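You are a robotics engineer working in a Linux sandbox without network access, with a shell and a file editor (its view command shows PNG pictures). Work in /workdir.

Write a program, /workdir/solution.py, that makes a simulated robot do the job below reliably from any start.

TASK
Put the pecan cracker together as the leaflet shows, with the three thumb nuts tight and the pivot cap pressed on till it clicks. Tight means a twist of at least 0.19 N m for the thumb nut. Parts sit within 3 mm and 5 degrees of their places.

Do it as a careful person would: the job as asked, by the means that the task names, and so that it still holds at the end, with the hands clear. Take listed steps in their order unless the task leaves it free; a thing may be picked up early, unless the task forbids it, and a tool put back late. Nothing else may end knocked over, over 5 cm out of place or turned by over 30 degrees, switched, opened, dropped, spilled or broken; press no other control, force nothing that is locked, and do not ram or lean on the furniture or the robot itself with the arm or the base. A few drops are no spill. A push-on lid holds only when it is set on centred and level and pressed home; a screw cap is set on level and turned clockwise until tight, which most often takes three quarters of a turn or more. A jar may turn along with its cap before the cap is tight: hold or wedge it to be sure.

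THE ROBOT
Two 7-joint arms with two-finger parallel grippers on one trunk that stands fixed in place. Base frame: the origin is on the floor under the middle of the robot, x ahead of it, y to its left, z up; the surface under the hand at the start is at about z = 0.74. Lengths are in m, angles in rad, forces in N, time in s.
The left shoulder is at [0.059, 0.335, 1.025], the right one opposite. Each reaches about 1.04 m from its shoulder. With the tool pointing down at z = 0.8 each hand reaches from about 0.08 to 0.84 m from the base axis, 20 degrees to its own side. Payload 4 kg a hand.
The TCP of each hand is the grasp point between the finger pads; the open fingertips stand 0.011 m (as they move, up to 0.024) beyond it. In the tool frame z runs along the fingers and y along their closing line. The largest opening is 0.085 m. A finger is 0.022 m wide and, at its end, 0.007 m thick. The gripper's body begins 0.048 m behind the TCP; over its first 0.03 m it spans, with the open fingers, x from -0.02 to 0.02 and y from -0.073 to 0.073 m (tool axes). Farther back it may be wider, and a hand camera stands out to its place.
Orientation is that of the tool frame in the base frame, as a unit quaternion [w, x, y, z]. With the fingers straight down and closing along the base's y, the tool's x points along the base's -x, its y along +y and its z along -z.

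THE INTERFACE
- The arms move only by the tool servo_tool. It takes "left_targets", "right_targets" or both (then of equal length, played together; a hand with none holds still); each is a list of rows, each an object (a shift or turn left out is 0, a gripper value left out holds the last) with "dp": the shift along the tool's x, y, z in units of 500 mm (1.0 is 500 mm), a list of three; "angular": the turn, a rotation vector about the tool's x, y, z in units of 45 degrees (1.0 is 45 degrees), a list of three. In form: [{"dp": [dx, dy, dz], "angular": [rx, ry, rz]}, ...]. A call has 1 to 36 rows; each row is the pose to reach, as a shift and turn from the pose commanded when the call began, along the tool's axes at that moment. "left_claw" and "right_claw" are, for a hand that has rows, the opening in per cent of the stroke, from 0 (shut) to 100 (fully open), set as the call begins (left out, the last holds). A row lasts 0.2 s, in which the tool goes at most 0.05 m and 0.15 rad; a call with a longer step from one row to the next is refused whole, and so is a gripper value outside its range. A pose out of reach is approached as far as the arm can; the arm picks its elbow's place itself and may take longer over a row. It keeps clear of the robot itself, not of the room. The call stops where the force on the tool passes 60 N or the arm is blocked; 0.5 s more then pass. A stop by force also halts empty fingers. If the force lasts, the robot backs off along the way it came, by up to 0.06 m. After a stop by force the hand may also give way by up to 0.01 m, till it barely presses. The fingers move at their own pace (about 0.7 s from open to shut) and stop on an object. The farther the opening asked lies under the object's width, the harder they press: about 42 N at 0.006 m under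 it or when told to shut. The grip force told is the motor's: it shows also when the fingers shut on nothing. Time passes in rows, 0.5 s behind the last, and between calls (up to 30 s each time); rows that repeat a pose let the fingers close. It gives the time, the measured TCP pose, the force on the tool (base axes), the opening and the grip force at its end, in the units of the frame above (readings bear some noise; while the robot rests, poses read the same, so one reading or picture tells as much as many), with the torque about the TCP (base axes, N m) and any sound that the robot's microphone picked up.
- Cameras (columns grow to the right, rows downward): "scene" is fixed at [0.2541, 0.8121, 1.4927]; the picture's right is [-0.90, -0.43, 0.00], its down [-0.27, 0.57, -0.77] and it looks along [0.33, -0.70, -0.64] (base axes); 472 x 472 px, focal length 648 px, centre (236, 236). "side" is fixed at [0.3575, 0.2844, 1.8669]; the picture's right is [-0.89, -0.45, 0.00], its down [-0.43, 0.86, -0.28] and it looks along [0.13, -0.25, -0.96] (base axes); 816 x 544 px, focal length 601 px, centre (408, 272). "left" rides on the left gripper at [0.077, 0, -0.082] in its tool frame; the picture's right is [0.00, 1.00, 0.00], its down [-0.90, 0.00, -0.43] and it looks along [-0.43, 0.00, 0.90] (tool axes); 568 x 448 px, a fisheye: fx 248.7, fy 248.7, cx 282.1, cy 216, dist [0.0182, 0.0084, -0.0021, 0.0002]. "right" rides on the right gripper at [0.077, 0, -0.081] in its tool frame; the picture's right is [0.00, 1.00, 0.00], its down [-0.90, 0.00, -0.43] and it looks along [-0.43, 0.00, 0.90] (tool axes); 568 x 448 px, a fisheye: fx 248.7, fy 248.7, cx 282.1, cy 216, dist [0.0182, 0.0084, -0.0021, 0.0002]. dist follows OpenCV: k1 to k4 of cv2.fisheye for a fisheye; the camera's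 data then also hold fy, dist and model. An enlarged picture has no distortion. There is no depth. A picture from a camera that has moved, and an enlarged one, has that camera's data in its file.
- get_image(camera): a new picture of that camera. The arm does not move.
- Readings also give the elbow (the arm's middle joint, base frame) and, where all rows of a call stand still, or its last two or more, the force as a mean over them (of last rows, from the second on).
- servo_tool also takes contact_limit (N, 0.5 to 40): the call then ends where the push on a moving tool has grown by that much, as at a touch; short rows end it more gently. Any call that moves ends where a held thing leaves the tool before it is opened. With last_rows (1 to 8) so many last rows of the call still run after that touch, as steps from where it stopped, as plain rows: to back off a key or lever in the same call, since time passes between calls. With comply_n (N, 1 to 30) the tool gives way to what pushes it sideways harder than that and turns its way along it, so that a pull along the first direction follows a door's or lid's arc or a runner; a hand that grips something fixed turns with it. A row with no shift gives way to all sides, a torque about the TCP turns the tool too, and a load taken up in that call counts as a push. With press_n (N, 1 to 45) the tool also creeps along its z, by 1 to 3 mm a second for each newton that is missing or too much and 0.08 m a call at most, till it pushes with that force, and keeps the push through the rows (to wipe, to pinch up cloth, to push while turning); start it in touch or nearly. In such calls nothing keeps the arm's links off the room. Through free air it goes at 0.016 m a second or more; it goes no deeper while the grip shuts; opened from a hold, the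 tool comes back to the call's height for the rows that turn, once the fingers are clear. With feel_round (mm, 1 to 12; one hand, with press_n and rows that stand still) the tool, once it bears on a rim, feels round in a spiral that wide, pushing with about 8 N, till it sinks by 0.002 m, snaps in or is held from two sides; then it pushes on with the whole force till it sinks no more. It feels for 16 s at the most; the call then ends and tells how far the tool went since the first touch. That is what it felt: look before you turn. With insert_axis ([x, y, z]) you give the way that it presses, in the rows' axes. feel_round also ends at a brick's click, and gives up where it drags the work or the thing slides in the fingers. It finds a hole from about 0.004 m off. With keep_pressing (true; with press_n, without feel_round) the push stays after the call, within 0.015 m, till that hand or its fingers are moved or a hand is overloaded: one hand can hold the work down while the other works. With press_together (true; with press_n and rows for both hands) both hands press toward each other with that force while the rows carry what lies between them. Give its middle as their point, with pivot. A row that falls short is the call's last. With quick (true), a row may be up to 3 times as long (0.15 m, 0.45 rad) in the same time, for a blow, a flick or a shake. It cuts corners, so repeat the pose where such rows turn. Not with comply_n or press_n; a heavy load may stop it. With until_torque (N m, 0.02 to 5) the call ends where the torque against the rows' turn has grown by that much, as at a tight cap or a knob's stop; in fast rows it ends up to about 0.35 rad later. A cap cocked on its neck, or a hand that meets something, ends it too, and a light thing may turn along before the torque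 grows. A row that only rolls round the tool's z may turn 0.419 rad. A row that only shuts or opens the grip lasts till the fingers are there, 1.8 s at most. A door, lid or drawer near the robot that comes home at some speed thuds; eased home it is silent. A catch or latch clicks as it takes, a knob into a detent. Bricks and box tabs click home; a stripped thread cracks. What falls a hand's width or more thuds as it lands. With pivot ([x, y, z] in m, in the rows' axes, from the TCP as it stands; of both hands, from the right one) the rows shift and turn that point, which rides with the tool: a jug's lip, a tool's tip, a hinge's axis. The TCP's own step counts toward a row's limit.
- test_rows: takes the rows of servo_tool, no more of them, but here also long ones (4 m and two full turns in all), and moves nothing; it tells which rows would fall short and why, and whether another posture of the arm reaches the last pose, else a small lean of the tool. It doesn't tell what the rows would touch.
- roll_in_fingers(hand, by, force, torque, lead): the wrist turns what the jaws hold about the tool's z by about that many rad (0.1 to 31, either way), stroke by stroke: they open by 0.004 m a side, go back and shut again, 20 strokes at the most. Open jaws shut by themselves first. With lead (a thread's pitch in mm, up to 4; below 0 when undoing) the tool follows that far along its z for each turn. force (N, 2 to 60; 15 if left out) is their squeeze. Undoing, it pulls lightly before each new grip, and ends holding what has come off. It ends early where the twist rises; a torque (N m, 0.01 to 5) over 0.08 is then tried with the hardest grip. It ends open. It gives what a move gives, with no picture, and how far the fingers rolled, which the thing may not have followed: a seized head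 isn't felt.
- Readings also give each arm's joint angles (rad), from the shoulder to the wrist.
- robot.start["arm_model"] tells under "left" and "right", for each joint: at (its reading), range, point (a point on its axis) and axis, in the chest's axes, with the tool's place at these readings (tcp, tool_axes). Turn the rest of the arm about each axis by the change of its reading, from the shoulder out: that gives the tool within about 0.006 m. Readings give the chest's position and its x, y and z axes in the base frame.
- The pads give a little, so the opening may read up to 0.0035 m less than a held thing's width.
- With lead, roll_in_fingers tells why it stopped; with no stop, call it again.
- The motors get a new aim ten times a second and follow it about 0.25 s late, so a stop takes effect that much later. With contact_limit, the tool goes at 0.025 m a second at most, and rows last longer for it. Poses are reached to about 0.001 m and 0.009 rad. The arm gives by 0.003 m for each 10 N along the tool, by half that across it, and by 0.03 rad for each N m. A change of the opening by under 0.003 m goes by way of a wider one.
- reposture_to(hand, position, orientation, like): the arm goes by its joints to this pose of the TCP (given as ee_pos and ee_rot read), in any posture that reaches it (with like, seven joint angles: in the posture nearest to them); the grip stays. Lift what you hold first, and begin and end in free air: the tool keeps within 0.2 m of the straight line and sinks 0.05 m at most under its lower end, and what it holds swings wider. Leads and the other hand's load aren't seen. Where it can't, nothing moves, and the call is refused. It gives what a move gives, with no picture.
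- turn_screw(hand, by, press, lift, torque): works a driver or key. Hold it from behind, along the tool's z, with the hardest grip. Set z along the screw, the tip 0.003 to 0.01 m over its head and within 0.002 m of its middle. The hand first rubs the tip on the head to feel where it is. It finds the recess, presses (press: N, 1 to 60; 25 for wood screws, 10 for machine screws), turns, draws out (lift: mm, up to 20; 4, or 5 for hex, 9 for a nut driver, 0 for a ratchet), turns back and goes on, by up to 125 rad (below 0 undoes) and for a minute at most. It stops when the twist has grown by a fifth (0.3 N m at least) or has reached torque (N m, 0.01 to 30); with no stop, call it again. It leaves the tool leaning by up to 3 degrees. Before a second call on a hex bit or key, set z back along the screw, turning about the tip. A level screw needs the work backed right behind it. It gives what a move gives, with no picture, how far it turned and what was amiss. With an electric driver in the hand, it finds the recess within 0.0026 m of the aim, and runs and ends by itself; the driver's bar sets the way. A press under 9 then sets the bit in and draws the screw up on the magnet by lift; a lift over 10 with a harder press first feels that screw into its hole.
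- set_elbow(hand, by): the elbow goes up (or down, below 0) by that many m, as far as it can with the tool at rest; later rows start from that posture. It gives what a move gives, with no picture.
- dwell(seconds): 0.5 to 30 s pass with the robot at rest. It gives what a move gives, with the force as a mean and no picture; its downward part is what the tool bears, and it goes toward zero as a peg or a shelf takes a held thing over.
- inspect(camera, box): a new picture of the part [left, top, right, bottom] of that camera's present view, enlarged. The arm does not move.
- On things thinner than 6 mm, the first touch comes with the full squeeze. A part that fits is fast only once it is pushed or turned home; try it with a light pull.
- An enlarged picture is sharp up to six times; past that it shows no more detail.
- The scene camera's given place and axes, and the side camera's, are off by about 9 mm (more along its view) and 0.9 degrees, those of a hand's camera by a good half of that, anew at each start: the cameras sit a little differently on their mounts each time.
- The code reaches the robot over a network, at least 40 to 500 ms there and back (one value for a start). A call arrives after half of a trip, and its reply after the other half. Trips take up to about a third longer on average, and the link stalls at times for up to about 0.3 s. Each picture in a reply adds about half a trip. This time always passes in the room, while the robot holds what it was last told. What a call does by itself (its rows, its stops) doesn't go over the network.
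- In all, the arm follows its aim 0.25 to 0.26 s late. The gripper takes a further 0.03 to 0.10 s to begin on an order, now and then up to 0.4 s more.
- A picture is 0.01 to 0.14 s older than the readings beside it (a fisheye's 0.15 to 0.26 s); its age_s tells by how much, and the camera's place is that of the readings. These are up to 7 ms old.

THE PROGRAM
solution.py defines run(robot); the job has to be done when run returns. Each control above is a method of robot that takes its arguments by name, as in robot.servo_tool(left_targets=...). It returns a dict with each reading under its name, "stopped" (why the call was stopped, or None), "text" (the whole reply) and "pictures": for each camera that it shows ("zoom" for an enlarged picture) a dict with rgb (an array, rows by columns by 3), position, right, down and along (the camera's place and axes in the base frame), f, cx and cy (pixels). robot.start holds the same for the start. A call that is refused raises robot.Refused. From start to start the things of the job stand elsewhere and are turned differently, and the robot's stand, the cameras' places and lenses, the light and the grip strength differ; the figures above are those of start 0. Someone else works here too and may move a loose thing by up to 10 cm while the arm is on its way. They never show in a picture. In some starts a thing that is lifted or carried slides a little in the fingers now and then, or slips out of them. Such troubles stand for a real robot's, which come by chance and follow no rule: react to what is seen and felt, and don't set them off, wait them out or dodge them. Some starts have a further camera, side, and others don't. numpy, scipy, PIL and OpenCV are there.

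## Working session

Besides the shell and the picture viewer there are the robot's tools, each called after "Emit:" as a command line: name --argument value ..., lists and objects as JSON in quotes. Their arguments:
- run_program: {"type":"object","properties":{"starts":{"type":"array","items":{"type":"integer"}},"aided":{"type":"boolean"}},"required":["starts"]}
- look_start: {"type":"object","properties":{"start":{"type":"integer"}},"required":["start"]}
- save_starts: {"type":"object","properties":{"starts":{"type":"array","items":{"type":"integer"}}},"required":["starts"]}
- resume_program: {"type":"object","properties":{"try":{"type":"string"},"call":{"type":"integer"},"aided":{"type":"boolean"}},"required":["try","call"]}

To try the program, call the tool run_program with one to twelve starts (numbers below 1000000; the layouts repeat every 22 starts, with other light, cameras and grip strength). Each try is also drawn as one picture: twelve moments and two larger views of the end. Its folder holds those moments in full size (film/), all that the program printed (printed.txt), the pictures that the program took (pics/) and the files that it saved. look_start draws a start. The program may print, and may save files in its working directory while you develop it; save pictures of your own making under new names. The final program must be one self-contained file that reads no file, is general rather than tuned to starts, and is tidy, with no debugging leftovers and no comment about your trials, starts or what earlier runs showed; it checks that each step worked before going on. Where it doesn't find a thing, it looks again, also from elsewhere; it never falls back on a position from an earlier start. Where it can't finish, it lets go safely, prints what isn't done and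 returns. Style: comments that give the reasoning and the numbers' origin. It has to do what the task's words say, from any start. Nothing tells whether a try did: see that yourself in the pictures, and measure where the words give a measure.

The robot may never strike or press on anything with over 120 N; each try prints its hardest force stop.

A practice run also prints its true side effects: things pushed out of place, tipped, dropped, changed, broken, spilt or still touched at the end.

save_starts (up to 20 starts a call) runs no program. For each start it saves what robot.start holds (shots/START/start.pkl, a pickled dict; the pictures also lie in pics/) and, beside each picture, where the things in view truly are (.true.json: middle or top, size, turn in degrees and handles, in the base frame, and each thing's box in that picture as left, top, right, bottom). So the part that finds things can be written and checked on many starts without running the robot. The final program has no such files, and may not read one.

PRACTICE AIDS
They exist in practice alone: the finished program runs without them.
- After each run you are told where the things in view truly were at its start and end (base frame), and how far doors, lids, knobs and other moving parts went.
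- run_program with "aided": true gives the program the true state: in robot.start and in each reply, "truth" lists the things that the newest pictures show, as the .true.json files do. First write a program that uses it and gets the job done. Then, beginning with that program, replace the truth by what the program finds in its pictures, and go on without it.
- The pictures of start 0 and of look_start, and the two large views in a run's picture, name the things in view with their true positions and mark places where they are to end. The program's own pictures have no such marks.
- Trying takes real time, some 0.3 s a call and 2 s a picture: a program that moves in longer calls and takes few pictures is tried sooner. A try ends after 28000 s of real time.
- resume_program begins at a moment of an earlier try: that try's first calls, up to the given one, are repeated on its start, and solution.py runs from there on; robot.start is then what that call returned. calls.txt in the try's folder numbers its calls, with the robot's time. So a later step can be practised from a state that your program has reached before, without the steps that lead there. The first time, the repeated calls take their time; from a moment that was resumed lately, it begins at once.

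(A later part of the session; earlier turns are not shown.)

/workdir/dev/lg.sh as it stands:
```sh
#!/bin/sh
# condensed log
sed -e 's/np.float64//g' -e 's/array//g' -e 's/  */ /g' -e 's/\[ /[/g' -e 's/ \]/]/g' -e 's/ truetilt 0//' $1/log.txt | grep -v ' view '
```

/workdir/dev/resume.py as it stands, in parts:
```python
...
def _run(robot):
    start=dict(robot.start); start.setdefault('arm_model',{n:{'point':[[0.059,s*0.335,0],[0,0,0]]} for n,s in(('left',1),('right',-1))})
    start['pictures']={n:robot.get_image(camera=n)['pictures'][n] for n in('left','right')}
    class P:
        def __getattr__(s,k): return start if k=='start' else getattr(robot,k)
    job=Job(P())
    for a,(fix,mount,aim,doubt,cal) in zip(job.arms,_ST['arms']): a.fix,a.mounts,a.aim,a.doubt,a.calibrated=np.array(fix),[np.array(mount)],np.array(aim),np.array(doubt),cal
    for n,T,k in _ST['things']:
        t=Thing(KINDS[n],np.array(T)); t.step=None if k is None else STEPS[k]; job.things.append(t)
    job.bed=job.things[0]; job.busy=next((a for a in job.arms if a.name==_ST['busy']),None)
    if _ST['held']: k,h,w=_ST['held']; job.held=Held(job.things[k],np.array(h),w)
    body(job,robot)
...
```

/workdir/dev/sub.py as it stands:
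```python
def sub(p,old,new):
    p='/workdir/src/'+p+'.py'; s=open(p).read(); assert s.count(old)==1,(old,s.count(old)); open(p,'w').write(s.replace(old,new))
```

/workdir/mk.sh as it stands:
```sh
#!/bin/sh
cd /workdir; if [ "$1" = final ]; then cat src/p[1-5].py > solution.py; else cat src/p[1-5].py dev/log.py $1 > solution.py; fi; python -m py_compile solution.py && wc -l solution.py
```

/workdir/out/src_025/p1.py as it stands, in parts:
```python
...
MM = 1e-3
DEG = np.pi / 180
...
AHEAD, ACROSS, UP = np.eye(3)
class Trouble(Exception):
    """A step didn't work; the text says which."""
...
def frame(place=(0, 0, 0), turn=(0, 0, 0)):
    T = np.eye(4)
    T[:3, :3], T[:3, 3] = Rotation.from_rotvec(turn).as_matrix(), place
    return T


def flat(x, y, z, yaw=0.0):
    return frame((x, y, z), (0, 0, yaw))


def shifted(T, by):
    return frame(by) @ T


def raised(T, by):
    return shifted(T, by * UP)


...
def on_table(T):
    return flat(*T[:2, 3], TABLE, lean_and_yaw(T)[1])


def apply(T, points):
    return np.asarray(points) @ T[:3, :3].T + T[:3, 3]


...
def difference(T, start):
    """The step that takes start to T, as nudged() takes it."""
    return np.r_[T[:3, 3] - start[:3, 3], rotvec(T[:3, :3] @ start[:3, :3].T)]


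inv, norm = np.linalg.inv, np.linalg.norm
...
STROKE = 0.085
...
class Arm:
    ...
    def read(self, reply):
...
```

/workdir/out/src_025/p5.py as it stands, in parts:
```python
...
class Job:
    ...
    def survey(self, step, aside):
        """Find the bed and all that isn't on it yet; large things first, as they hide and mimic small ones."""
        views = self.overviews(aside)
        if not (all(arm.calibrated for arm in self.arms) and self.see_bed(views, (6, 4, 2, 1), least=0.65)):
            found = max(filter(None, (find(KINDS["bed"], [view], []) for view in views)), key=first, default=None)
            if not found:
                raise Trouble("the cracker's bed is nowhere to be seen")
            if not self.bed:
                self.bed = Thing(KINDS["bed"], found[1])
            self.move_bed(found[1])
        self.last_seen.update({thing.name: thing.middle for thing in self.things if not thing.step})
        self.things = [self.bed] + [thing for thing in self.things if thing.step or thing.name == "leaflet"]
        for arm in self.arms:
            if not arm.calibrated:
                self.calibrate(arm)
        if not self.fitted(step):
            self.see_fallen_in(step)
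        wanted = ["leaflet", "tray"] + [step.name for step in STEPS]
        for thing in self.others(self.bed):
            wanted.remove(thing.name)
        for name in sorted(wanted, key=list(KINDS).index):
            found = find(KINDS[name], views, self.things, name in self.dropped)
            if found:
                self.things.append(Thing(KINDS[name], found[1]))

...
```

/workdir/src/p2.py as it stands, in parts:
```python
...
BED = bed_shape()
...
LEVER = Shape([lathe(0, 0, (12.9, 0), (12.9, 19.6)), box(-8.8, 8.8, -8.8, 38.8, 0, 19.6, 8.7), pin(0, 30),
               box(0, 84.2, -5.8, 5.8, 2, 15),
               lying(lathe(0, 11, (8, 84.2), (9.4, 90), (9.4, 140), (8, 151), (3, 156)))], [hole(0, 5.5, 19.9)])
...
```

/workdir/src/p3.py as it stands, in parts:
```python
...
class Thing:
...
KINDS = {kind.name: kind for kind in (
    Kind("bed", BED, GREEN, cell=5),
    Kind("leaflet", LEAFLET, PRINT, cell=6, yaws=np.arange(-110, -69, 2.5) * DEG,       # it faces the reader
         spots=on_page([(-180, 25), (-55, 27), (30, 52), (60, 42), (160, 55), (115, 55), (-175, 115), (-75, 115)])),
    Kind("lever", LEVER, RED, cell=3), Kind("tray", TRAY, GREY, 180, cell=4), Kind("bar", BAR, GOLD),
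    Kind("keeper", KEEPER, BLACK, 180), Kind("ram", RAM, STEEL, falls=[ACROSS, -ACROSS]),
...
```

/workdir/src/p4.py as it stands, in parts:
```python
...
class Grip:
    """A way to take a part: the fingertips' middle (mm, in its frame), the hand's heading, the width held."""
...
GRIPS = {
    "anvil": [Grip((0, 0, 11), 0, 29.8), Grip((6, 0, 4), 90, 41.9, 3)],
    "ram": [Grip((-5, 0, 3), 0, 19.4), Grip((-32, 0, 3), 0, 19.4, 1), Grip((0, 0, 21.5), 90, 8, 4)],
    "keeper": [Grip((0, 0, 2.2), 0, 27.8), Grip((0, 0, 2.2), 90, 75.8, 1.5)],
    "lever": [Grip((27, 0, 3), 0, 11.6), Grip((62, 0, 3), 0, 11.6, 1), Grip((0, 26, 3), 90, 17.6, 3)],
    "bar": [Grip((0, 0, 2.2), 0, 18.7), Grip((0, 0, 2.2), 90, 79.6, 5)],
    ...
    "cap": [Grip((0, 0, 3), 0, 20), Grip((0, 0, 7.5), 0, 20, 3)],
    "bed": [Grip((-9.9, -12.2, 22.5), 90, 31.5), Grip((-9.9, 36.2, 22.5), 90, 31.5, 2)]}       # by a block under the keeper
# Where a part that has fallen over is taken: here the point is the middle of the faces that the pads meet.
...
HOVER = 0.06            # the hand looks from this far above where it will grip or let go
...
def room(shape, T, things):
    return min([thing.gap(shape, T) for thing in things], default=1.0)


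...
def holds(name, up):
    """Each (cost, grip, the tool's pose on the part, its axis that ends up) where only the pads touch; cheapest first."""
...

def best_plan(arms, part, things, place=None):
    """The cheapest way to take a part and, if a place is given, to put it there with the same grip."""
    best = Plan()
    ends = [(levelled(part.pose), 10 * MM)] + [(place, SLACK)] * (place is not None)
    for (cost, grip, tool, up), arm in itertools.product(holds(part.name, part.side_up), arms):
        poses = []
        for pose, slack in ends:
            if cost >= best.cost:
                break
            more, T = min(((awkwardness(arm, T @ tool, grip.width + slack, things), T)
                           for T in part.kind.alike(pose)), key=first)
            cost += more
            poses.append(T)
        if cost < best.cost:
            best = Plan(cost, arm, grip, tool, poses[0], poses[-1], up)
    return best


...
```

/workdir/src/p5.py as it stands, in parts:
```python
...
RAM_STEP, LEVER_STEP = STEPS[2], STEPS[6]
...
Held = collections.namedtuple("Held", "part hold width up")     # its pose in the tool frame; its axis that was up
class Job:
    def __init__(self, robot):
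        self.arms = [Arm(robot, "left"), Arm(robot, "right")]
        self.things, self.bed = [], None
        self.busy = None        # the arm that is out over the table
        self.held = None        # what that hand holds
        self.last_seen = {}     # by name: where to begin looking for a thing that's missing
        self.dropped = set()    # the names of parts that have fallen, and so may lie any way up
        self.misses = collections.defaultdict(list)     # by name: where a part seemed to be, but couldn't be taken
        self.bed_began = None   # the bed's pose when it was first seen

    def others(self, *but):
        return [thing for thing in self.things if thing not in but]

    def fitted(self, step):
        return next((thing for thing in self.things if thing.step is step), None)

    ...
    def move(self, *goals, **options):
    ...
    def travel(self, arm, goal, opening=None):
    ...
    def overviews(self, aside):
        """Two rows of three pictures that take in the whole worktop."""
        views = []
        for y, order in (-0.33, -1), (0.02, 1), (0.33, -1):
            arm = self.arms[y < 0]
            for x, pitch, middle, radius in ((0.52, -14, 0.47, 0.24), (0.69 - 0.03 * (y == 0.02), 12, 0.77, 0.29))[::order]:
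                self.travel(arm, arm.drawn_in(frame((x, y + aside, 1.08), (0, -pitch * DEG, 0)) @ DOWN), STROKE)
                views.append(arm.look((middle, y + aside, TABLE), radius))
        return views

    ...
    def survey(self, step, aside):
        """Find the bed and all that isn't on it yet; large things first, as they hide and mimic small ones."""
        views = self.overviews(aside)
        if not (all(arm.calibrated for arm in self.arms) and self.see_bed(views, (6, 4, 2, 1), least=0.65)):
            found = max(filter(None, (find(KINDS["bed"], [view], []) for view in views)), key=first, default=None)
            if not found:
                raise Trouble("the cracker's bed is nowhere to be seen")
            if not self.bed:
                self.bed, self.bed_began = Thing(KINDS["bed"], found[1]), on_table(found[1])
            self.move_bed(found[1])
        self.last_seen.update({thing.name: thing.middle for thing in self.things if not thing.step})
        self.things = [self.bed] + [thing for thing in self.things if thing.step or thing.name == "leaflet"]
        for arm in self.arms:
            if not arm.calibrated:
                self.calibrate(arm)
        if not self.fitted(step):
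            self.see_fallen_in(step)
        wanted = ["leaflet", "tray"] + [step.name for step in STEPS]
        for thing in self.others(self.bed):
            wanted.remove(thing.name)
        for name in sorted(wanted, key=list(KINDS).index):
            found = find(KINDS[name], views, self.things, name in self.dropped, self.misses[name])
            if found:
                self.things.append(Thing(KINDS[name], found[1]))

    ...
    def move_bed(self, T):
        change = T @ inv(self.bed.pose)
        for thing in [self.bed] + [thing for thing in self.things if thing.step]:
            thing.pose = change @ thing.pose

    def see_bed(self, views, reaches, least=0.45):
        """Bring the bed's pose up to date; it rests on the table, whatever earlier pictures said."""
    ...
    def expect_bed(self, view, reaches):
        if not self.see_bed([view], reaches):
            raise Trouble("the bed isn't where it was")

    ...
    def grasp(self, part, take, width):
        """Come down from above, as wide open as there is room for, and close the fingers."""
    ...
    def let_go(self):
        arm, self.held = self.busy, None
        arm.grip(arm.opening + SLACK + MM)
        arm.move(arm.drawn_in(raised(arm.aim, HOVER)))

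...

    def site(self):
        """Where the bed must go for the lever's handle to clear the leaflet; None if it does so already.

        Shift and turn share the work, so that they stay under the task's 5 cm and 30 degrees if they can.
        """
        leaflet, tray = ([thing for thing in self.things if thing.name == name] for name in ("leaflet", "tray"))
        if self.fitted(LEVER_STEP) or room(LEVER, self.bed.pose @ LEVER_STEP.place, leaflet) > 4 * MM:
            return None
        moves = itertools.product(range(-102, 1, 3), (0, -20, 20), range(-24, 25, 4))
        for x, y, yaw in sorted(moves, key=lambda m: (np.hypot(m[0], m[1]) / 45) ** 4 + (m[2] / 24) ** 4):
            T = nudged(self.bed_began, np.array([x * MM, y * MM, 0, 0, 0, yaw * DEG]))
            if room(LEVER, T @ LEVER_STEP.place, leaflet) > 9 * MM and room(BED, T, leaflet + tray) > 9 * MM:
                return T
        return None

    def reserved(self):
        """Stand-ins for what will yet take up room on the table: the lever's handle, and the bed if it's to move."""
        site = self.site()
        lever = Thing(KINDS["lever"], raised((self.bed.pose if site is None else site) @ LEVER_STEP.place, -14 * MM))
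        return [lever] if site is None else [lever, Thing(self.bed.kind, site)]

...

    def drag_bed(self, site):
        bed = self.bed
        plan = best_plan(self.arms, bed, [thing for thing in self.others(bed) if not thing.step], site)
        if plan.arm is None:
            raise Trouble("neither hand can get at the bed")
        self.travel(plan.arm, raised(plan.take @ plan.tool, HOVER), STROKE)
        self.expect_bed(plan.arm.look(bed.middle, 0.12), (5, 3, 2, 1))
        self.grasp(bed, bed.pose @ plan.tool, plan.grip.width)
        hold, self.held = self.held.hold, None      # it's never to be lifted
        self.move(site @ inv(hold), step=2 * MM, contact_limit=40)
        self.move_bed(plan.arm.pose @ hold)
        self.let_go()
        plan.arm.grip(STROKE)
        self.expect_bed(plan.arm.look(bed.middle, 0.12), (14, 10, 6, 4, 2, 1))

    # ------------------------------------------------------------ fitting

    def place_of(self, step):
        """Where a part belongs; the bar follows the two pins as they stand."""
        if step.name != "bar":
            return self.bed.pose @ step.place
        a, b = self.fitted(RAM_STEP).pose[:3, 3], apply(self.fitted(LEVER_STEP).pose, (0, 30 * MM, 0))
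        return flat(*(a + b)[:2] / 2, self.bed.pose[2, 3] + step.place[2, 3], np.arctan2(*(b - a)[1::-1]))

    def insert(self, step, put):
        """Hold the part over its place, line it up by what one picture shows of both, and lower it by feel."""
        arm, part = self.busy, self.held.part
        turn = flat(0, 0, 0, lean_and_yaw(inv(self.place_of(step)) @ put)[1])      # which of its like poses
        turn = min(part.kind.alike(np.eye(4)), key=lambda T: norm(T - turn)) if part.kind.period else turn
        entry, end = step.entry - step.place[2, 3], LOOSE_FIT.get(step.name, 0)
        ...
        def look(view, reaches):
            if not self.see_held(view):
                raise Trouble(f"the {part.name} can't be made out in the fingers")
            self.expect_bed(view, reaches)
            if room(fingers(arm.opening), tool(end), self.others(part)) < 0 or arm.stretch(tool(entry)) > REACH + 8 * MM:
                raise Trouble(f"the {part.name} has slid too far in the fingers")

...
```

View /workdir/runs/027_start315/film.png

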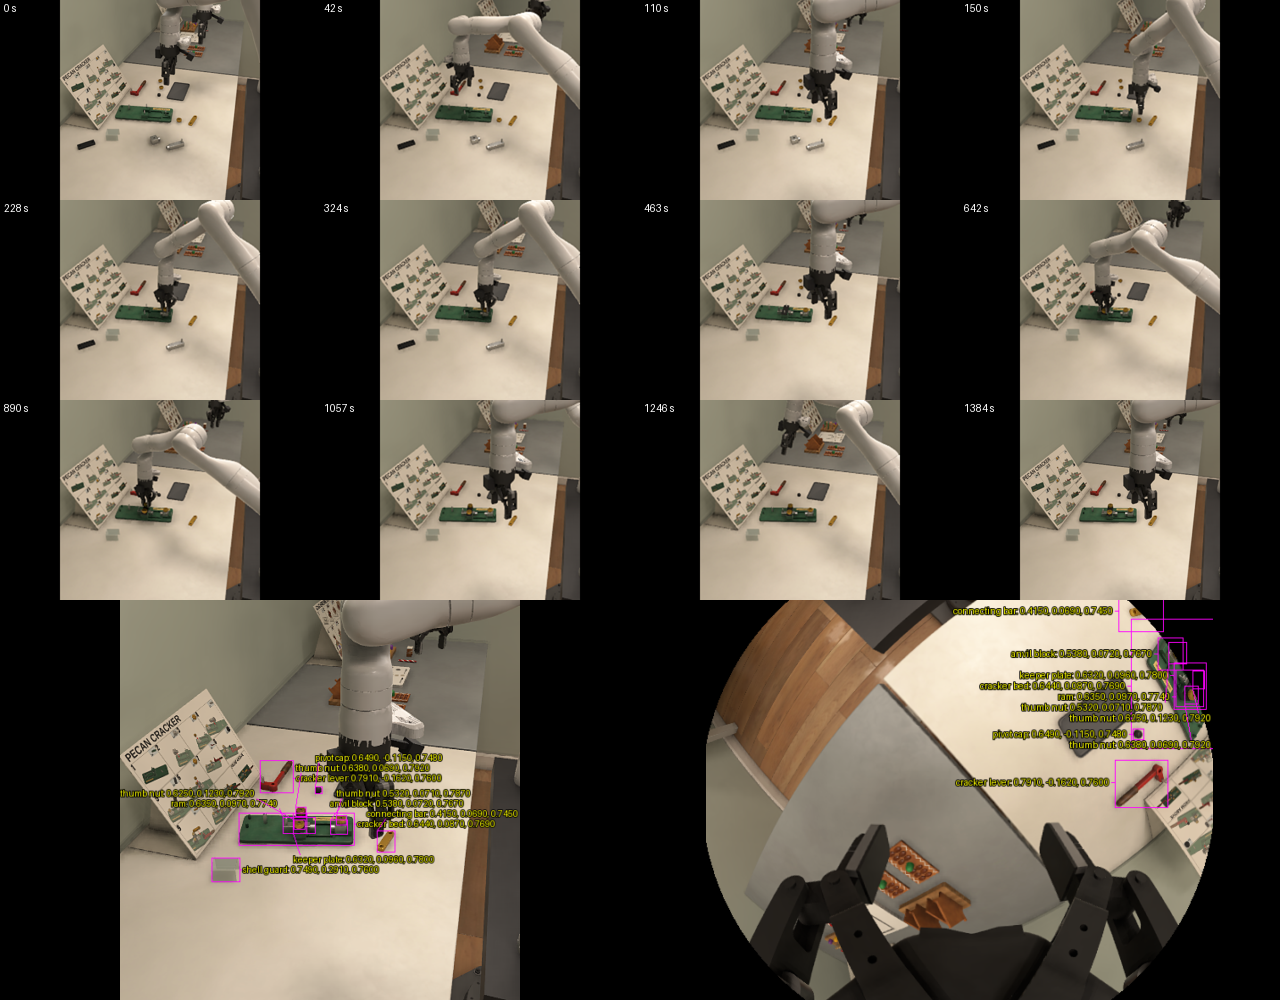

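```bash
cd /workdir; dev/lg.sh runs/027_start315 | grep -n -A28 'DRAG_BED' | head -60 | cut -c1-260; ls shots | head -50
```

```text
323:1230 DRAG_BED call 270
324-1235 play l 22 t=931 goal [659.4 68.6 845.9] off [-0.07 0.37 0.1] 0.2 open 85.1 G0 F [-0.6 0.7 0.7] M [0. 0.03 0.] q567 0.3 1.3 0.9 
325-1237 fit#49 see_bed bed v [38] q 0.70 seen 1.21 moved [1.04 0.29 0.24] [0.01 0.01 0.06] lean 0.0 err [0.29 -0.49 0.24] yaw 0
326-1238 play l 2 t=933 goal [660.4 68.9 826.2] off [0.47 1. -0.35] 0.2 open 41.4 G0 F [0. 0.1 -0.2] M [-0.01 0.02 0.] q567 0.3 1.2 0.9 
327-1240 play l 12 t=936 goal [660.4 68.9 786.2] off [-0.43 -0.2 -0.15] 0.1 open 41.4 G0 F [-0.4 0.3 0.1] M [0.01 0. 0.02] q567 0.3 1.2 0.9 conta=8 
328-1243 play l 3 t=938 goal [660.4 68.9 786.1] off [-0.17 -0.18 0.16] 0.1 open 32.1 G38 F [0.9 0.1 0.7] M [-0.1 0.5 -0.31] q567 0.3 1.2 0.9 
329-1250 play l 17 t=942 goal [631.1 64.3 786.1] off [10.69 4.16 0.04] 1.8 open 38.0 G38 F [20.2 0.7 -0.3] M [-0.21 -0.13 -0.86] q567 0.2 1.1 0.5 conta=40 
330-1253 play l 3 t=944 goal [631.1 64.3 786.1] off [10.59 3.86 0.14] 1.5 open 46.3 G0 F [1.1 0.9 -0.3] M [-0.03 0.03 -0.01] q567 0.2 1.1 0.5 
331-1254 play l 4 t=945 goal [632.5 64.9 846.] off [-1.97 -0.27 0.01] 0.3 open 46.3 G0 F [-0.4 0. 0.5] M [-0.02 -0.01 -0.01] q567 0.2 1.2 0.5 
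332-1255 play l 3 t=947 goal [632.2 64.8 846.] off [-1.64 -0.33 -0.09] 0.3 open 85.3 G0 F [-0.1 0.9 -0.2] M [0. 0. -0.01] q567 0.2 1.2 0.5 
333-1258 fit#50 see_bed bed v [39] q 0.25 seen 1.18 moved [-2.8 2.71 -0.13] [-0.01 0.01 -0.69] lean 0.0 err [-4.03 -0.17 -0.13] yaw 16
334-1258 TROUBLE the bed isn't where it was
335-1258 CLEAR_HAND call 280
336-1259 play l 3 t=949 goal [632.1 64.8 846.] off [-1.46 -0.29 -0.08] 0.3 open 85.3 G0 F [0.3 -0.1 -0.1] M [0.03 0. -0.01] q567 0.2 1.2 0.5 
337-1260 play l 4 t=950 goal [631.9 64.7 906.] off [-1.41 -0.45 0.22] 0.2 open 85.3 G0 F [-0.8 0.7 -0.1] M [-0.05 -0.01 0.01] q567 0.2 1.3 0.5 
338-1260 SURVEY lever call 282
339-1263 play l 19 t=955 goal [400. 450. 1080.] off [-1.3 -1.5 1.9] 0.5 open 85.3 G0 F [0.7 0.9 0.4] M [-0.01 0.02 0.] q567 0.2 1.4 2.6 
340-1267 play r 15 t=959 goal [690. -290. 1080.] off [-1. 0.7 -0.4] 0.5 open 85.2 G0 F [-0.2 0.5 0.] M [0.01 0.02 -0.02] q567 0.8 1.6 2.7 
341-1271 play r 11 t=962 goal [520. -290. 1080.] off [0. -0.5 -0.5] 0.3 open 85.2 G0 F [0. 0.8 -0.3] M [0. -0.04 0.01] q567 0.6 1.9 2.6 
342-1275 play r 13 t=966 goal [400. -450. 1080.] off [-0.2 0.3 1.2] 0.4 open 85.2 G0 F [-0.1 0.2 0.2] M [-0.01 0.01 -0.03] q567 0.3 1.5 2.4 
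343-1279 play l 17 t=970 goal [520. 60. 1080.] off [0.6 -0.2 -0.4] 0.2 open 85.3 G0 F [-0.2 0.2 -0.7] M [0.02 -0.05 -0.01] q567 0.5 2.0 2.3 
344-1283 play l 10 t=973 goal [660. 60. 1080.] off [-0.3 0.1 0.4] 0.2 open 85.3 G0 F [0.6 -0.4 -0.3] M [-0.01 0.04 0.04] q567 0.8 1.7 2.5 
345-1287 play l 14 t=976 goal [690. 370. 1080.] off [0.7 -0.7 -0.9] 0.1 open 85.3 G0 F [-1.4 -0.8 -0.4] M [-0.02 0. 0.03] q567 0.7 1.5 2.9 
346-1291 play l 11 t=980 goal [520. 370. 1080.] off [-0.5 -0.4 0.] 0.1 open 85.3 G0 F [-0.4 0.6 -1.] M [-0.01 0.02 -0.03] q567 0.5 1.9 2.8 
347-1293 fit#51 see_bed bed v [40, 41, 42, 43, 44, 45] q 0.26 seen 3.77 moved [-0.09 -1.65 -0.16] [0. 0.02 -1.26] lean 0.0 err [-1.31 -4.54 -0.16] yaw 16
348-1294 find bed None 
349-1294 find bed None 
350-1295 find bed ('0.59', ([646.26, 87.36, 768.31]), '-166') err [-21.76 4.33 -1.71] yaw -175
351-1297 find bed ('0.72', ([646.64, 86.6 , 769.1]), '14') err [-21.41 3.58 -0.93] yaw 5
--
361:1312 DRAG_BED call 296
362-1324 play l 21 t=1004 goal [639.9 72.4 845.] off [-0.57 -0.48 -0.09] 0.3 open 85.3 G0 F [0.1 0.3 0.1] M [0. -0.01 0.] q567 0.4 1.2 0.7 
363-1326 fit#52 see_bed bed v [46] q 0.72 seen 1.18 moved [-0.13 0.41 0.5] [0.03 0.02 0.04] lean 0.0 err [0.46 -0.01 0.5] yaw -0
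364-1327 play l 2 t=1006 goal [639.8 72.8 826.4] off [-0.36 -0.46 -0.51] 0.2 open 42.1 G0 F [0.1 0.2 -0.8] M [0.01 -0.01 -0.01] q567 0.4 1.2 0.7 
365-1329 play l 12 t=1009 goal [639.8 72.8 786.4] off [-0.06 0.04 -0.11] 0.2 open 42.1 G0 F [0.2 0.6 1.] M [0.04 -0.01 0.02] q567 0.4 1.1 0.7 conta=8 
366-1331 play l 3 t=1010 goal [639.7 72.8 786.4] off [-0.22 -0.08 0.11] 0.2 open 32.3 G38 F [-2. 0.2 0.3] M [-0.05 0.1 -0.25] q567 0.4 1.1 0.7 
367-1335 play l 8 t=1013 goal [631. 64.5 786.] off [9.87 4.02 -0.2] 1.9 open 37.6 G38 F [16.8 -0.1 -0.1] M [-0.04 -0.23 -1.06] q567 0.3 1.1 0.4 conta=40 
368-1337 play l 3 t=1015 goal [631. 64.5 786.] off [10.07 3.72 -0.1] 1.8 open 45.9 G0 F [-0.5 -0.2 -0.2] M [-0.03 -0.01 -0.04] q567 0.3 1.1 0.4 
369-1338 play l 4 t=1016 goal [632.8 65.1 846.] off [-1.68 0.21 0.55] 0.3 open 45.9 G0 F [0.1 -0.2 0.1] M [0.03 0.01 0.] q567 0.3 1.2 0.4 
370-1339 play l 3 t=1018 goal [632.5 65.1 846.] off [-1.45 0.2 0.49] 0.3 open 85.3 G0 F [1.1 0. 0.2] M [-0.03 -0.01 0.02] q567 0.3 1.2 0.4 
371-1341 fit#53 see_bed bed v [47] q 0.24 seen 1.20 moved [-2.76 3.2 -0.28] [-0.01 0.02 -0.65] lean 0.0 err [-3.82 0.21 -0.28] yaw 16
372-1341 TROUBLE the bed isn't where it was
373-1341 CLEAR_HAND call 306
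374-1343 play l 3 t=1020 goal [632.4 65.1 846.1] off [-1.26 0.18 0.44] 0.3 open 85.3 G0 F [1. -0.3 -0.3] M [-0.01 -0.02 0.02] q567 0.3 1.2 0.4 
375-1343 play l 4 t=1021 goal [632.2 65.1 906.1] off [-0.51 0.17 -0.21] 0.3 open 85.3 G0 F [0.8 -0.3 -0.1] M [-0.02 0.01 0.02] q567 0.3 1.3 0.4 
376-1343 SURVEY lever call 308
377-1346 play l 19 t=1026 goal [400. 450. 1080.] off [-0.4 0.5 -0.9] 0.4 open 85.3 G0 F [-0.1 0.6 -0.6] M [-0.01 0.01 -0.02] q567 0.3 1.5 2.4 
378-1348 play r 14 t=1029 goal [690. -370. 1080.] off [-0.3 0.2 -0.7] 0.2 open 85.2 G0 F [0.9 0.4 -0.2] M [0.02 0.02 0.05] q567 0.8 1.6 2.8 
379-1352 play r 11 t=1032 goal [520. -370. 1080.] off [0.1 1.1 -0.2] 0.1 open 85.2 G0 F [-0.5 0.1 -0.3] M [0.03 0. 0.02] q567 0.6 1.9 2.8 
380-1355 play r 13 t=1036 goal [400. -450. 1080.] off [-0.1 0.3 0.8] 0.2 open 85.2 G0 F [-0.6 -0.5 0.2] M [0. 0.04 0.] q567 0.3 1.4 2.5 
381-1358 play l 19 t=1040 goal [514.1 -16.2 1080.] off [-2.33 7.96 0.4] 1.2 open 85.3 G0 F [-0.8 0.3 -0.4] M [0.01 -0.02 0.03] q567 0.2 2.1 2.4 STOP out of reach 
382-1358 TEXT left hand out of reach, approached as far as the arm can: row 15 (row 15: joint 6 at its end (1 is at the shoulder); short by 0.01 m and 0.017 rad) | left joints allow a turn about the tool's z of: [0.698, -5.585]
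383-1358 TROUBLE the left arm was stopped on its way: out of reach
384-1358 CLEAR_HAND call 315
385-1359 play l 3 t=1042 goal [511.8 -8.2 1080.4] off [0.1 0.2 -0.2] 0.0 open 85.3 G0 F [0. 0.2 -0.1] M [-0.01 0. 0.01] q567 0.2 2.1 2.4 
386-1360 play l 4 t=1043 goal [485.2 9. 1140.3] off [21.12 -13.47 -47.4] 0.6 open 85.3 G0 F [0.3 0.2 0.2] M [0. 0. -0.03] q567 0.0 2.0 2.4 STOP out of reach 
387-1360 TEXT left hand out of reach, approached as far as the arm can: row 1 (row 1: joint 6 at its end (1 is at the shoulder); short by 0.02 m and 0.0 rad) | left joints allow a turn about the tool's z of: [0.698, -5.585]
388-1360 SURVEY lever call 317
389-1361 play l 4 t=1044 goal [506.3 -4.5 1092.9] off [0.1 0. -0.2] 0.0 open 85.3 G0 F [-0.8 0.3 0.2] M [0. -0.02 0.] q567 0.0 2.0 2.4 
--
0
1
10
11
12
13
14
15
16
17
18
19
2
20
21
22
3
32
38
4
41
44
5
6
60
7
8
9
```

Emit:
look_start --start 7

```text
t: 0.0
left_ee_pos: [0.5082, 0.1924, 1.0496]
left_ee_rot: [0.0, 0.0, 1.0, 0.0]
left_force: [0.0, 0.7, -0.8]
left_ft_torque: [-0.01, -0.04, -0.01]
left_opening: 0.0853
left_grip_force: 0.1
left_joint angles: [-0.096, 0.459, -0.634, 1.344, 0.269, 1.422, 2.616]
left_elbow: [0.2411, 0.3544, 1.4028]
right_ee_pos: [0.4288, -0.1658, 1.0603]
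right_ee_rot: [0.0, 0.0, 1.0, 0.0]
right_force: [0.1, 0.5, 0.6]
right_ft_torque: [0.0, -0.01, 0.0]
right_opening: 0.0851
right_grip_force: 0.0
right_joint angles: [-0.148, 0.316, -0.771, 1.529, 0.222, 1.386, 2.503]
right_elbow: [0.184, -0.3552, 1.4246]
chest position: [0.0002, 0.0001, 1.0246]
chest axes: [[1.0, 0.0, 0.0], [0.0, 1.0, 0.0], [0.0, 0.0, 1.0]]
pictures: runs/028_start7/pics/000_scene.png, runs/028_start7/pics/000_right.png, runs/028_start7/pics/000_left.png, runs/028_start7/pics/000_side.png
```

View /workdir/runs/028_start7/pics/000_side.png

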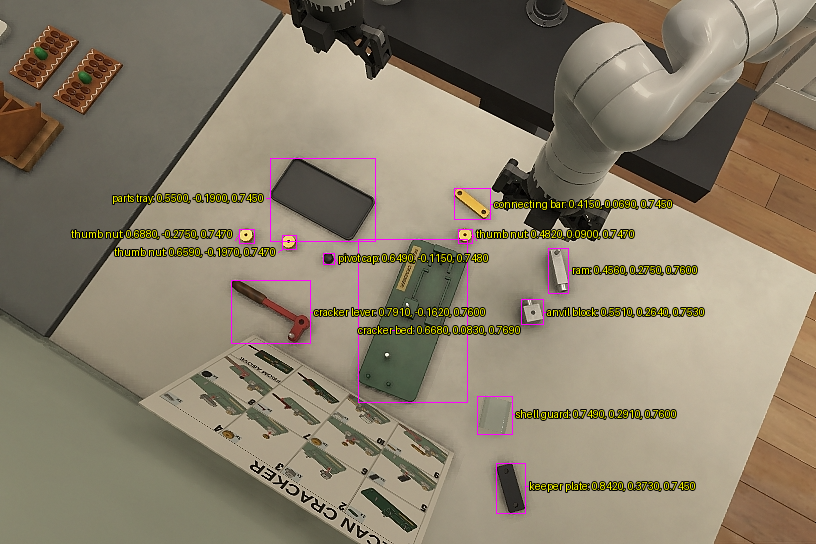

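```bash
cd /workdir; cat shots/7/pics/*side.true.json 2>/dev/null | head -c 3000; ls shots/7 shots/7/pics; cat dev/t8*
```

```text
{"time_s": 0.0, "things": [{"name": "cracker bed", "centre": [0.668, 0.083, 0.769], "size": [0.29, 0.112, 0.058], "yaw": 9.0, "tilt": 0, "foot_top_z": [0.74, 0.798], "box": [358, 239, 467, 402]}, {"name": "anvil block", "centre": [0.551, 0.264, 0.753], "size": [0.042, 0.03, 0.026], "yaw": -139.0, "tilt": 0, "foot_top_z": [0.74, 0.766], "box": [521, 299, 543, 324]}, {"name": "ram", "centre": [0.456, 0.275, 0.76], "size": [0.08, 0.02, 0.04], "yaw": -142.0, "tilt": 0, "foot_top_z": [0.74, 0.78], "box": [548, 248, 568, 293]}, {"name": "keeper plate", "centre": [0.842, 0.373, 0.745], "size": [0.028, 0.076, 0.01], "yaw": 134.0, "tilt": 0, "foot_top_z": [0.74, 0.75], "box": [496, 463, 525, 513]}, {"name": "cracker lever", "centre": [0.791, -0.162, 0.76], "size": [0.169, 0.052, 0.04], "yaw": -90.0, "tilt": 0, "foot_top_z": [0.74, 0.78], "box": [231, 280, 310, 343]}, {"name": "connecting bar", "centre": [0.415, 0.069, 0.745], "size": [0.08, 0.019, 0.01], "yaw": -101.0, "tilt": 0, "foot_top_z": [0.74, 0.75], "box": [454, 188, 490, 219]}, {"name": "shell guard", "centre": [0.749, 0.291, 0.76], "size": [0.055, 0.046, 0.04], "yaw": 15.0, "tilt": 0, "foot_top_z": [0.74, 0.78], "box": [477, 396, 512, 434]}, {"name": "thumb nut", "centre": [0.482, 0.09, 0.747], "size": [0.026, 0.026, 0.015], "yaw": -16.0, "tilt": 0, "foot_top_z": [0.74, 0.755], "box": [458, 229, 472, 243]}, {"name": "thumb nut", "centre": [0.659, -0.197, 0.747], "size": [0.026, 0.026, 0.015], "yaw": -97.0, "tilt": 0, "foot_top_z": [0.74, 0.755], "box": [282, 235, 296, 249]}, {"name": "thumb nut", "centre": [0.688, -0.275, 0.747], "size": [0.026, 0.026, 0.015], "yaw": 33.0, "tilt": 0, "foot_top_z":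 [0.74, 0.755], "box": [239, 229, 254, 243]}, {"name": "pivot cap", "centre": [0.649, -0.115, 0.748], "size": [0.02, 0.02, 0.016], "yaw": 147.0, "tilt": 0, "foot_top_z": [0.74, 0.756], "box": [323, 253, 334, 264]}, {"name": "parts tray", "centre": [0.55, -0.19, 0.745], "size": [0.19, 0.1, 0.01], "yaw": -90.0, "tilt": 0, "foot_top_z": [0.74, 0.75], "box": [270, 158, 375, 241]}]}shots/7:
pics
start.pkl

shots/7/pics:
000_left.json
000_left.png
000_left.true.json
000_right.json
000_right.png
000_right.true.json
000_scene.json
000_scene.png
000_scene.true.json
000_side.json
000_side.png
000_side.true.json
from off import *
def fakejob(n):
    j=Job.__new__(Job); j.arms=[FakeArm('left'),FakeArm('right')]; j.busy=j.held=None
    for a in j.arms: a.shunned=[]
    j.things=[Thing(KINDS[k],T) for k,T in tposes(n)]; j.bed=[t for t in j.things if t.name=='bed'][0]
    j.things.append(Thing(KINDS['leaflet'],pickle.load(open('/workdir/out/leaf.pkl','rb'))[n])); j.bed_began=j.bed.pose; j.misses=collections.defaultdict(list)
    return j
def desc(part,p):
    return '%s%d/%d(%.1f)'%(p.arm.name[0],(GRIPS[part.name]+PINCHES.get(part.name,[])).index(p.grip),round(np.arccos(min(1,-(p.take@p.tool)[2,2]))/DEG),p.cost)
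if __name__=='__main__':
  flip=sys.argv[1]=='f'; rng=np.random.default_rng(1)
  for n in map(int,sys.argv[1+flip:]):
    j=fakejob(n); o='%d'%n; t0=time.time()
    for st in STEPS:
        loose=[t for t in j.things if t.name==st.name and not t.step]
        if not loose: o+=' | no '+st.name; j.things.append(Thing(KINDS[st.name],j.bed.pose@st.place)); j.things[-1].step=st; continue
        part=min(loose,key=lambda t:norm(t.middle-j.place_of(st)[:3,3])); o+=' | '+st.name[:3]
        if flip and len(part.kind.rests)>1:
            k=rng.integers(1,len(part.kind.rests)); part.pose=flat(*part.middle[:2],part.pose[2,3],rng.uniform(0,6.3))@part.kind.rests[k]; o+='~%d'%k
        if st.name=='lever':
            t1=time.time(); res,site=j.reserved(),j.site()
            for th in j.others(j.bed):
                if th.name in GRIPS and not th.step and room(th.shape,th.pose,[r for r in res if r.kind is not th.kind])<0.02:
                    p,d=j.plan(th,None); th.pose=p.put; o+=' [%s %s]'%(th.name,desc(th,p))
            if site is not None:
                p=best_plan(j.arms,j.bed,[t for t in j.others(j.bed) if not t.step],site); o+=' BED %s %s %.1fs'%((difference(site,j.bed.pose)[[0,1,5]]*[1e3,1e3,57.3]).round(),desc(j.bed,p),time.time()-t1); j.move_bed(site)
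        for _ in range(6):
            try: p,d=j.plan(part,j.place_of(st))
            except Trouble as e: o+=' FAIL'; break
            o+=' '+desc(part,p)
            if d: break
            part.pose=p.put; o+='>'
        part.pose=j.place_of(st); part.step=st
    print(o,'t=%.0f'%(time.time()-t0),flush=True)
```

```bash
cd /workdir/dev; cat > /tmp/e.py <<'EOF'
from sub import sub
import re
s=open('/workdir/src/p5.py').read()
a=s.index('    def site(self):'); b=s.index('    def reserved(self):')
s=s[:a]+'''    def site(self):
        """Where the bed must go for the lever's handle to clear the leaflet; None if it does so already.

        Drawn back by one of its blocks, the bed swings round by some 0.45 degrees a millimetre, which shortens the way.
        """
        leaflet, tray = ([thing for thing in self.things if thing.name == name] for name in ("leaflet", "tray"))
        if self.fitted(LEVER_STEP) or room(LEVER, self.bed.pose @ LEVER_STEP.place, leaflet) > 3 * MM:
            return None
        for back, swing in itertools.product(range(8, 100, 2), (0, 0.45, -0.45)):
            T = self.bed.pose @ flat(-back * MM, 0, 0, np.clip(swing * back, -22, 22) * DEG)
            if room(LEVER, T @ LEVER_STEP.place, leaflet) > 8 * MM and room(BED, T, leaflet + tray) > 8 * MM:
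                return T
        return None

'''+s[b:]
a=s.index('    def drag_bed(self, site):'); b=s.index('    # ------------------------------------------------------------ fitting')
s=s[:a]+'''    def drag_bed(self, site):
        """Pull the bed by the block on the side to which it is to turn: the fingers alone can't twist it enough."""
        bed, turn = self.bed, difference(site, self.bed.pose)[5]
        grip = GRIPS["bed"][int(turn > DEG)]
        plan = best_plan(self.arms, bed, [thing for thing in self.others(bed) if not thing.step], site, grip)
        arm = plan.arm
        if arm is None:
            raise Trouble("neither hand can get at the bed")
        self.travel(arm, raised(plan.take @ plan.tool, HOVER), STROKE)
        self.expect_bed(arm.look(bed.middle, 0.12), (5, 3, 2, 1))
        self.grasp(bed, bed.pose @ plan.tool, grip.width)
        hold, self.held = self.held.hold, None      # it's never to be lifted
        goal = site @ inv(hold)
        self.move(goal, step=2 * MM, contact_limit=40)
        lag = (goal - arm.pose)[:3, 3] * (1, 1, 0)          # the arm gives under the pull of some 20 N
        self.move(shifted(goal, lag), step=2 * MM, contact_limit=20)
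        self.move(arm.pose, step=4 * MM)
        block = frame(apply(arm.pose @ hold, grip.tips))
        led = on_table(arm.pose @ hold)
        self.let_go()
        arm.grip(STROKE)
        view = arm.look(led[:3, 3], 0.14)
        for slip in sorted(range(-24, 25, 3), key=abs):         # the bed may have turned between the fingers
            self.move_bed(block @ flat(0, 0, 0, slip * DEG) @ inv(block) @ led)
            if self.see_bed([view], (8, 6, 4, 2, 1), least=0.55):
                return
        raise Trouble("the bed isn't where it was drawn to")

'''+s[b:]
s=s.replace("        self.bed_began = None   # the bed's pose when it was first seen\n","")
s=s.replace("self.bed, self.bed_began = Thing(KINDS[\"bed\"], found[1]), on_table(found[1])","self.bed = Thing(KINDS[\"bed\"], found[1])")
s=s.replace("arm = self.arms[y < 0]\n","arm = self.arms[y + aside < 0]\n")
open('/workdir/src/p5.py','w').write(s)
sub('p4','''def best_plan(arms, part, things, place=None):
    """The cheapest way to take a part and, if a place is given, to put it there with the same grip."""
''','''def best_plan(arms, part, things, place=None, only=None):
    """The cheapest way to take a part (with any grip, or only that one) and, if a place is given, to put it there."""
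''')
sub('p4','''    for (cost, grip, tool, up), arm in itertools.product(holds(part.name, part.side_up), arms):
        poses = []
''','''    options = [option for option in holds(part.name, part.side_up) if only in (None, option[1])]
    for (cost, grip, tool, up), arm in itertools.product(options, arms):
        poses = []
''')
sub('p4','''Grip((-9.9, 36.2, 22.5), 90, 31.5, 2)]}       # by a block under the keeper''','''Grip((-9.9, 36.2, 22.5), 90, 31.5)]}      # the blocks under the keeper''')
s=open('/workdir/dev/t8.py').read()
s=s.replace("j.bed_began=j.bed.pose; ","").replace("if not t.step],site); o+=","if not t.step],site,GRIPS['bed'][int(difference(site,j.bed.pose)[5]>DEG)]); o+=")
open('/workdir/dev/t8.py','w').write(s)
s=open('/workdir/dev/resume.py').read()
s=s.replace("job.held=Held(job.things[k],np.array(h),w)","job.held=Held(job.things[k],np.array(h),w,UP)")
open('/workdir/dev/resume.py','w').write(s)
EOF
python /tmp/e.py 2>&1 || (cp /tmp/e.py ./e_tmp.py && python e_tmp.py; rm e_tmp.py); cd ..; ./mk.sh; cd dev; OMP_NUM_THREADS=1 python t8.py 0 6 7; grep -h "goal \[ *520\. *20\. *1080" ../runs/02[5-7]*/log.txt | sed 's/.*q567//' | awk '{print $2}' | sort | uniq -c
```

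```text
Traceback (most recent call last):
  File "/tmp/e.py", line 1, in <module>
    from sub import sub
ModuleNotFoundError: No module named 'sub'
1578 solution.py
0 | anv l0/0(0.0)> r0/0(2.3) | nut r0/0(2.2) | ram l2/4(5.4)> l0/0(2.3) | kee l1/0(2.6) | nut l0/0(2.1) | nut r0/0(1.9) | lev r1/8(3.4)> l0/8(4.6) | cap r0/4(3.2) | bar l0/0(1.7) | gua l0/0(0.0) t=12
6 | anv l0/0(1.4) | nut r0/0(2.4) | ram l0/0(2.2) | kee l1/0(2.6) | nut r0/0(1.9) | nut r0/0(1.1) | lev BED [-30.  -5.  14.] l1/0(0.0) 0.4s r0/4(4.5) | cap r0/0(2.6) | bar r0/0(1.0) | gua l0/0(0.1) t=6
7 | anv l0/0(1.3) | nut l0/0(1.2) | ram l0/0(2.2) | kee l0/17(4.2)> l1/0(2.6) | nut r0/8(3.8) | nut r0/4(2.8) | lev BED [-43.  -7.  20.] l1/0(0.0) 0.1s r0/28(6.5)> l0/0(2.5) | cap l0/4(3.8) | bar l0/0(0.5) | gua l0/0(0.4) t=8
     35 2.0
      2 2.1
```

```bash
cd /workdir; sed -i 's/((0.52, -14, 0.47, 0.24)/((0.52, -12, 0.47, 0.24)/' src/p5.py; grep -n "0.52, -12" src/p5.py; ./mk.sh
```

```text
92:            for x, pitch, middle, radius in ((0.52, -12, 0.47, 0.24), (0.69 - 0.03 * (y == 0.02), 12, 0.77, 0.29))[::order]:
1578 solution.py
```

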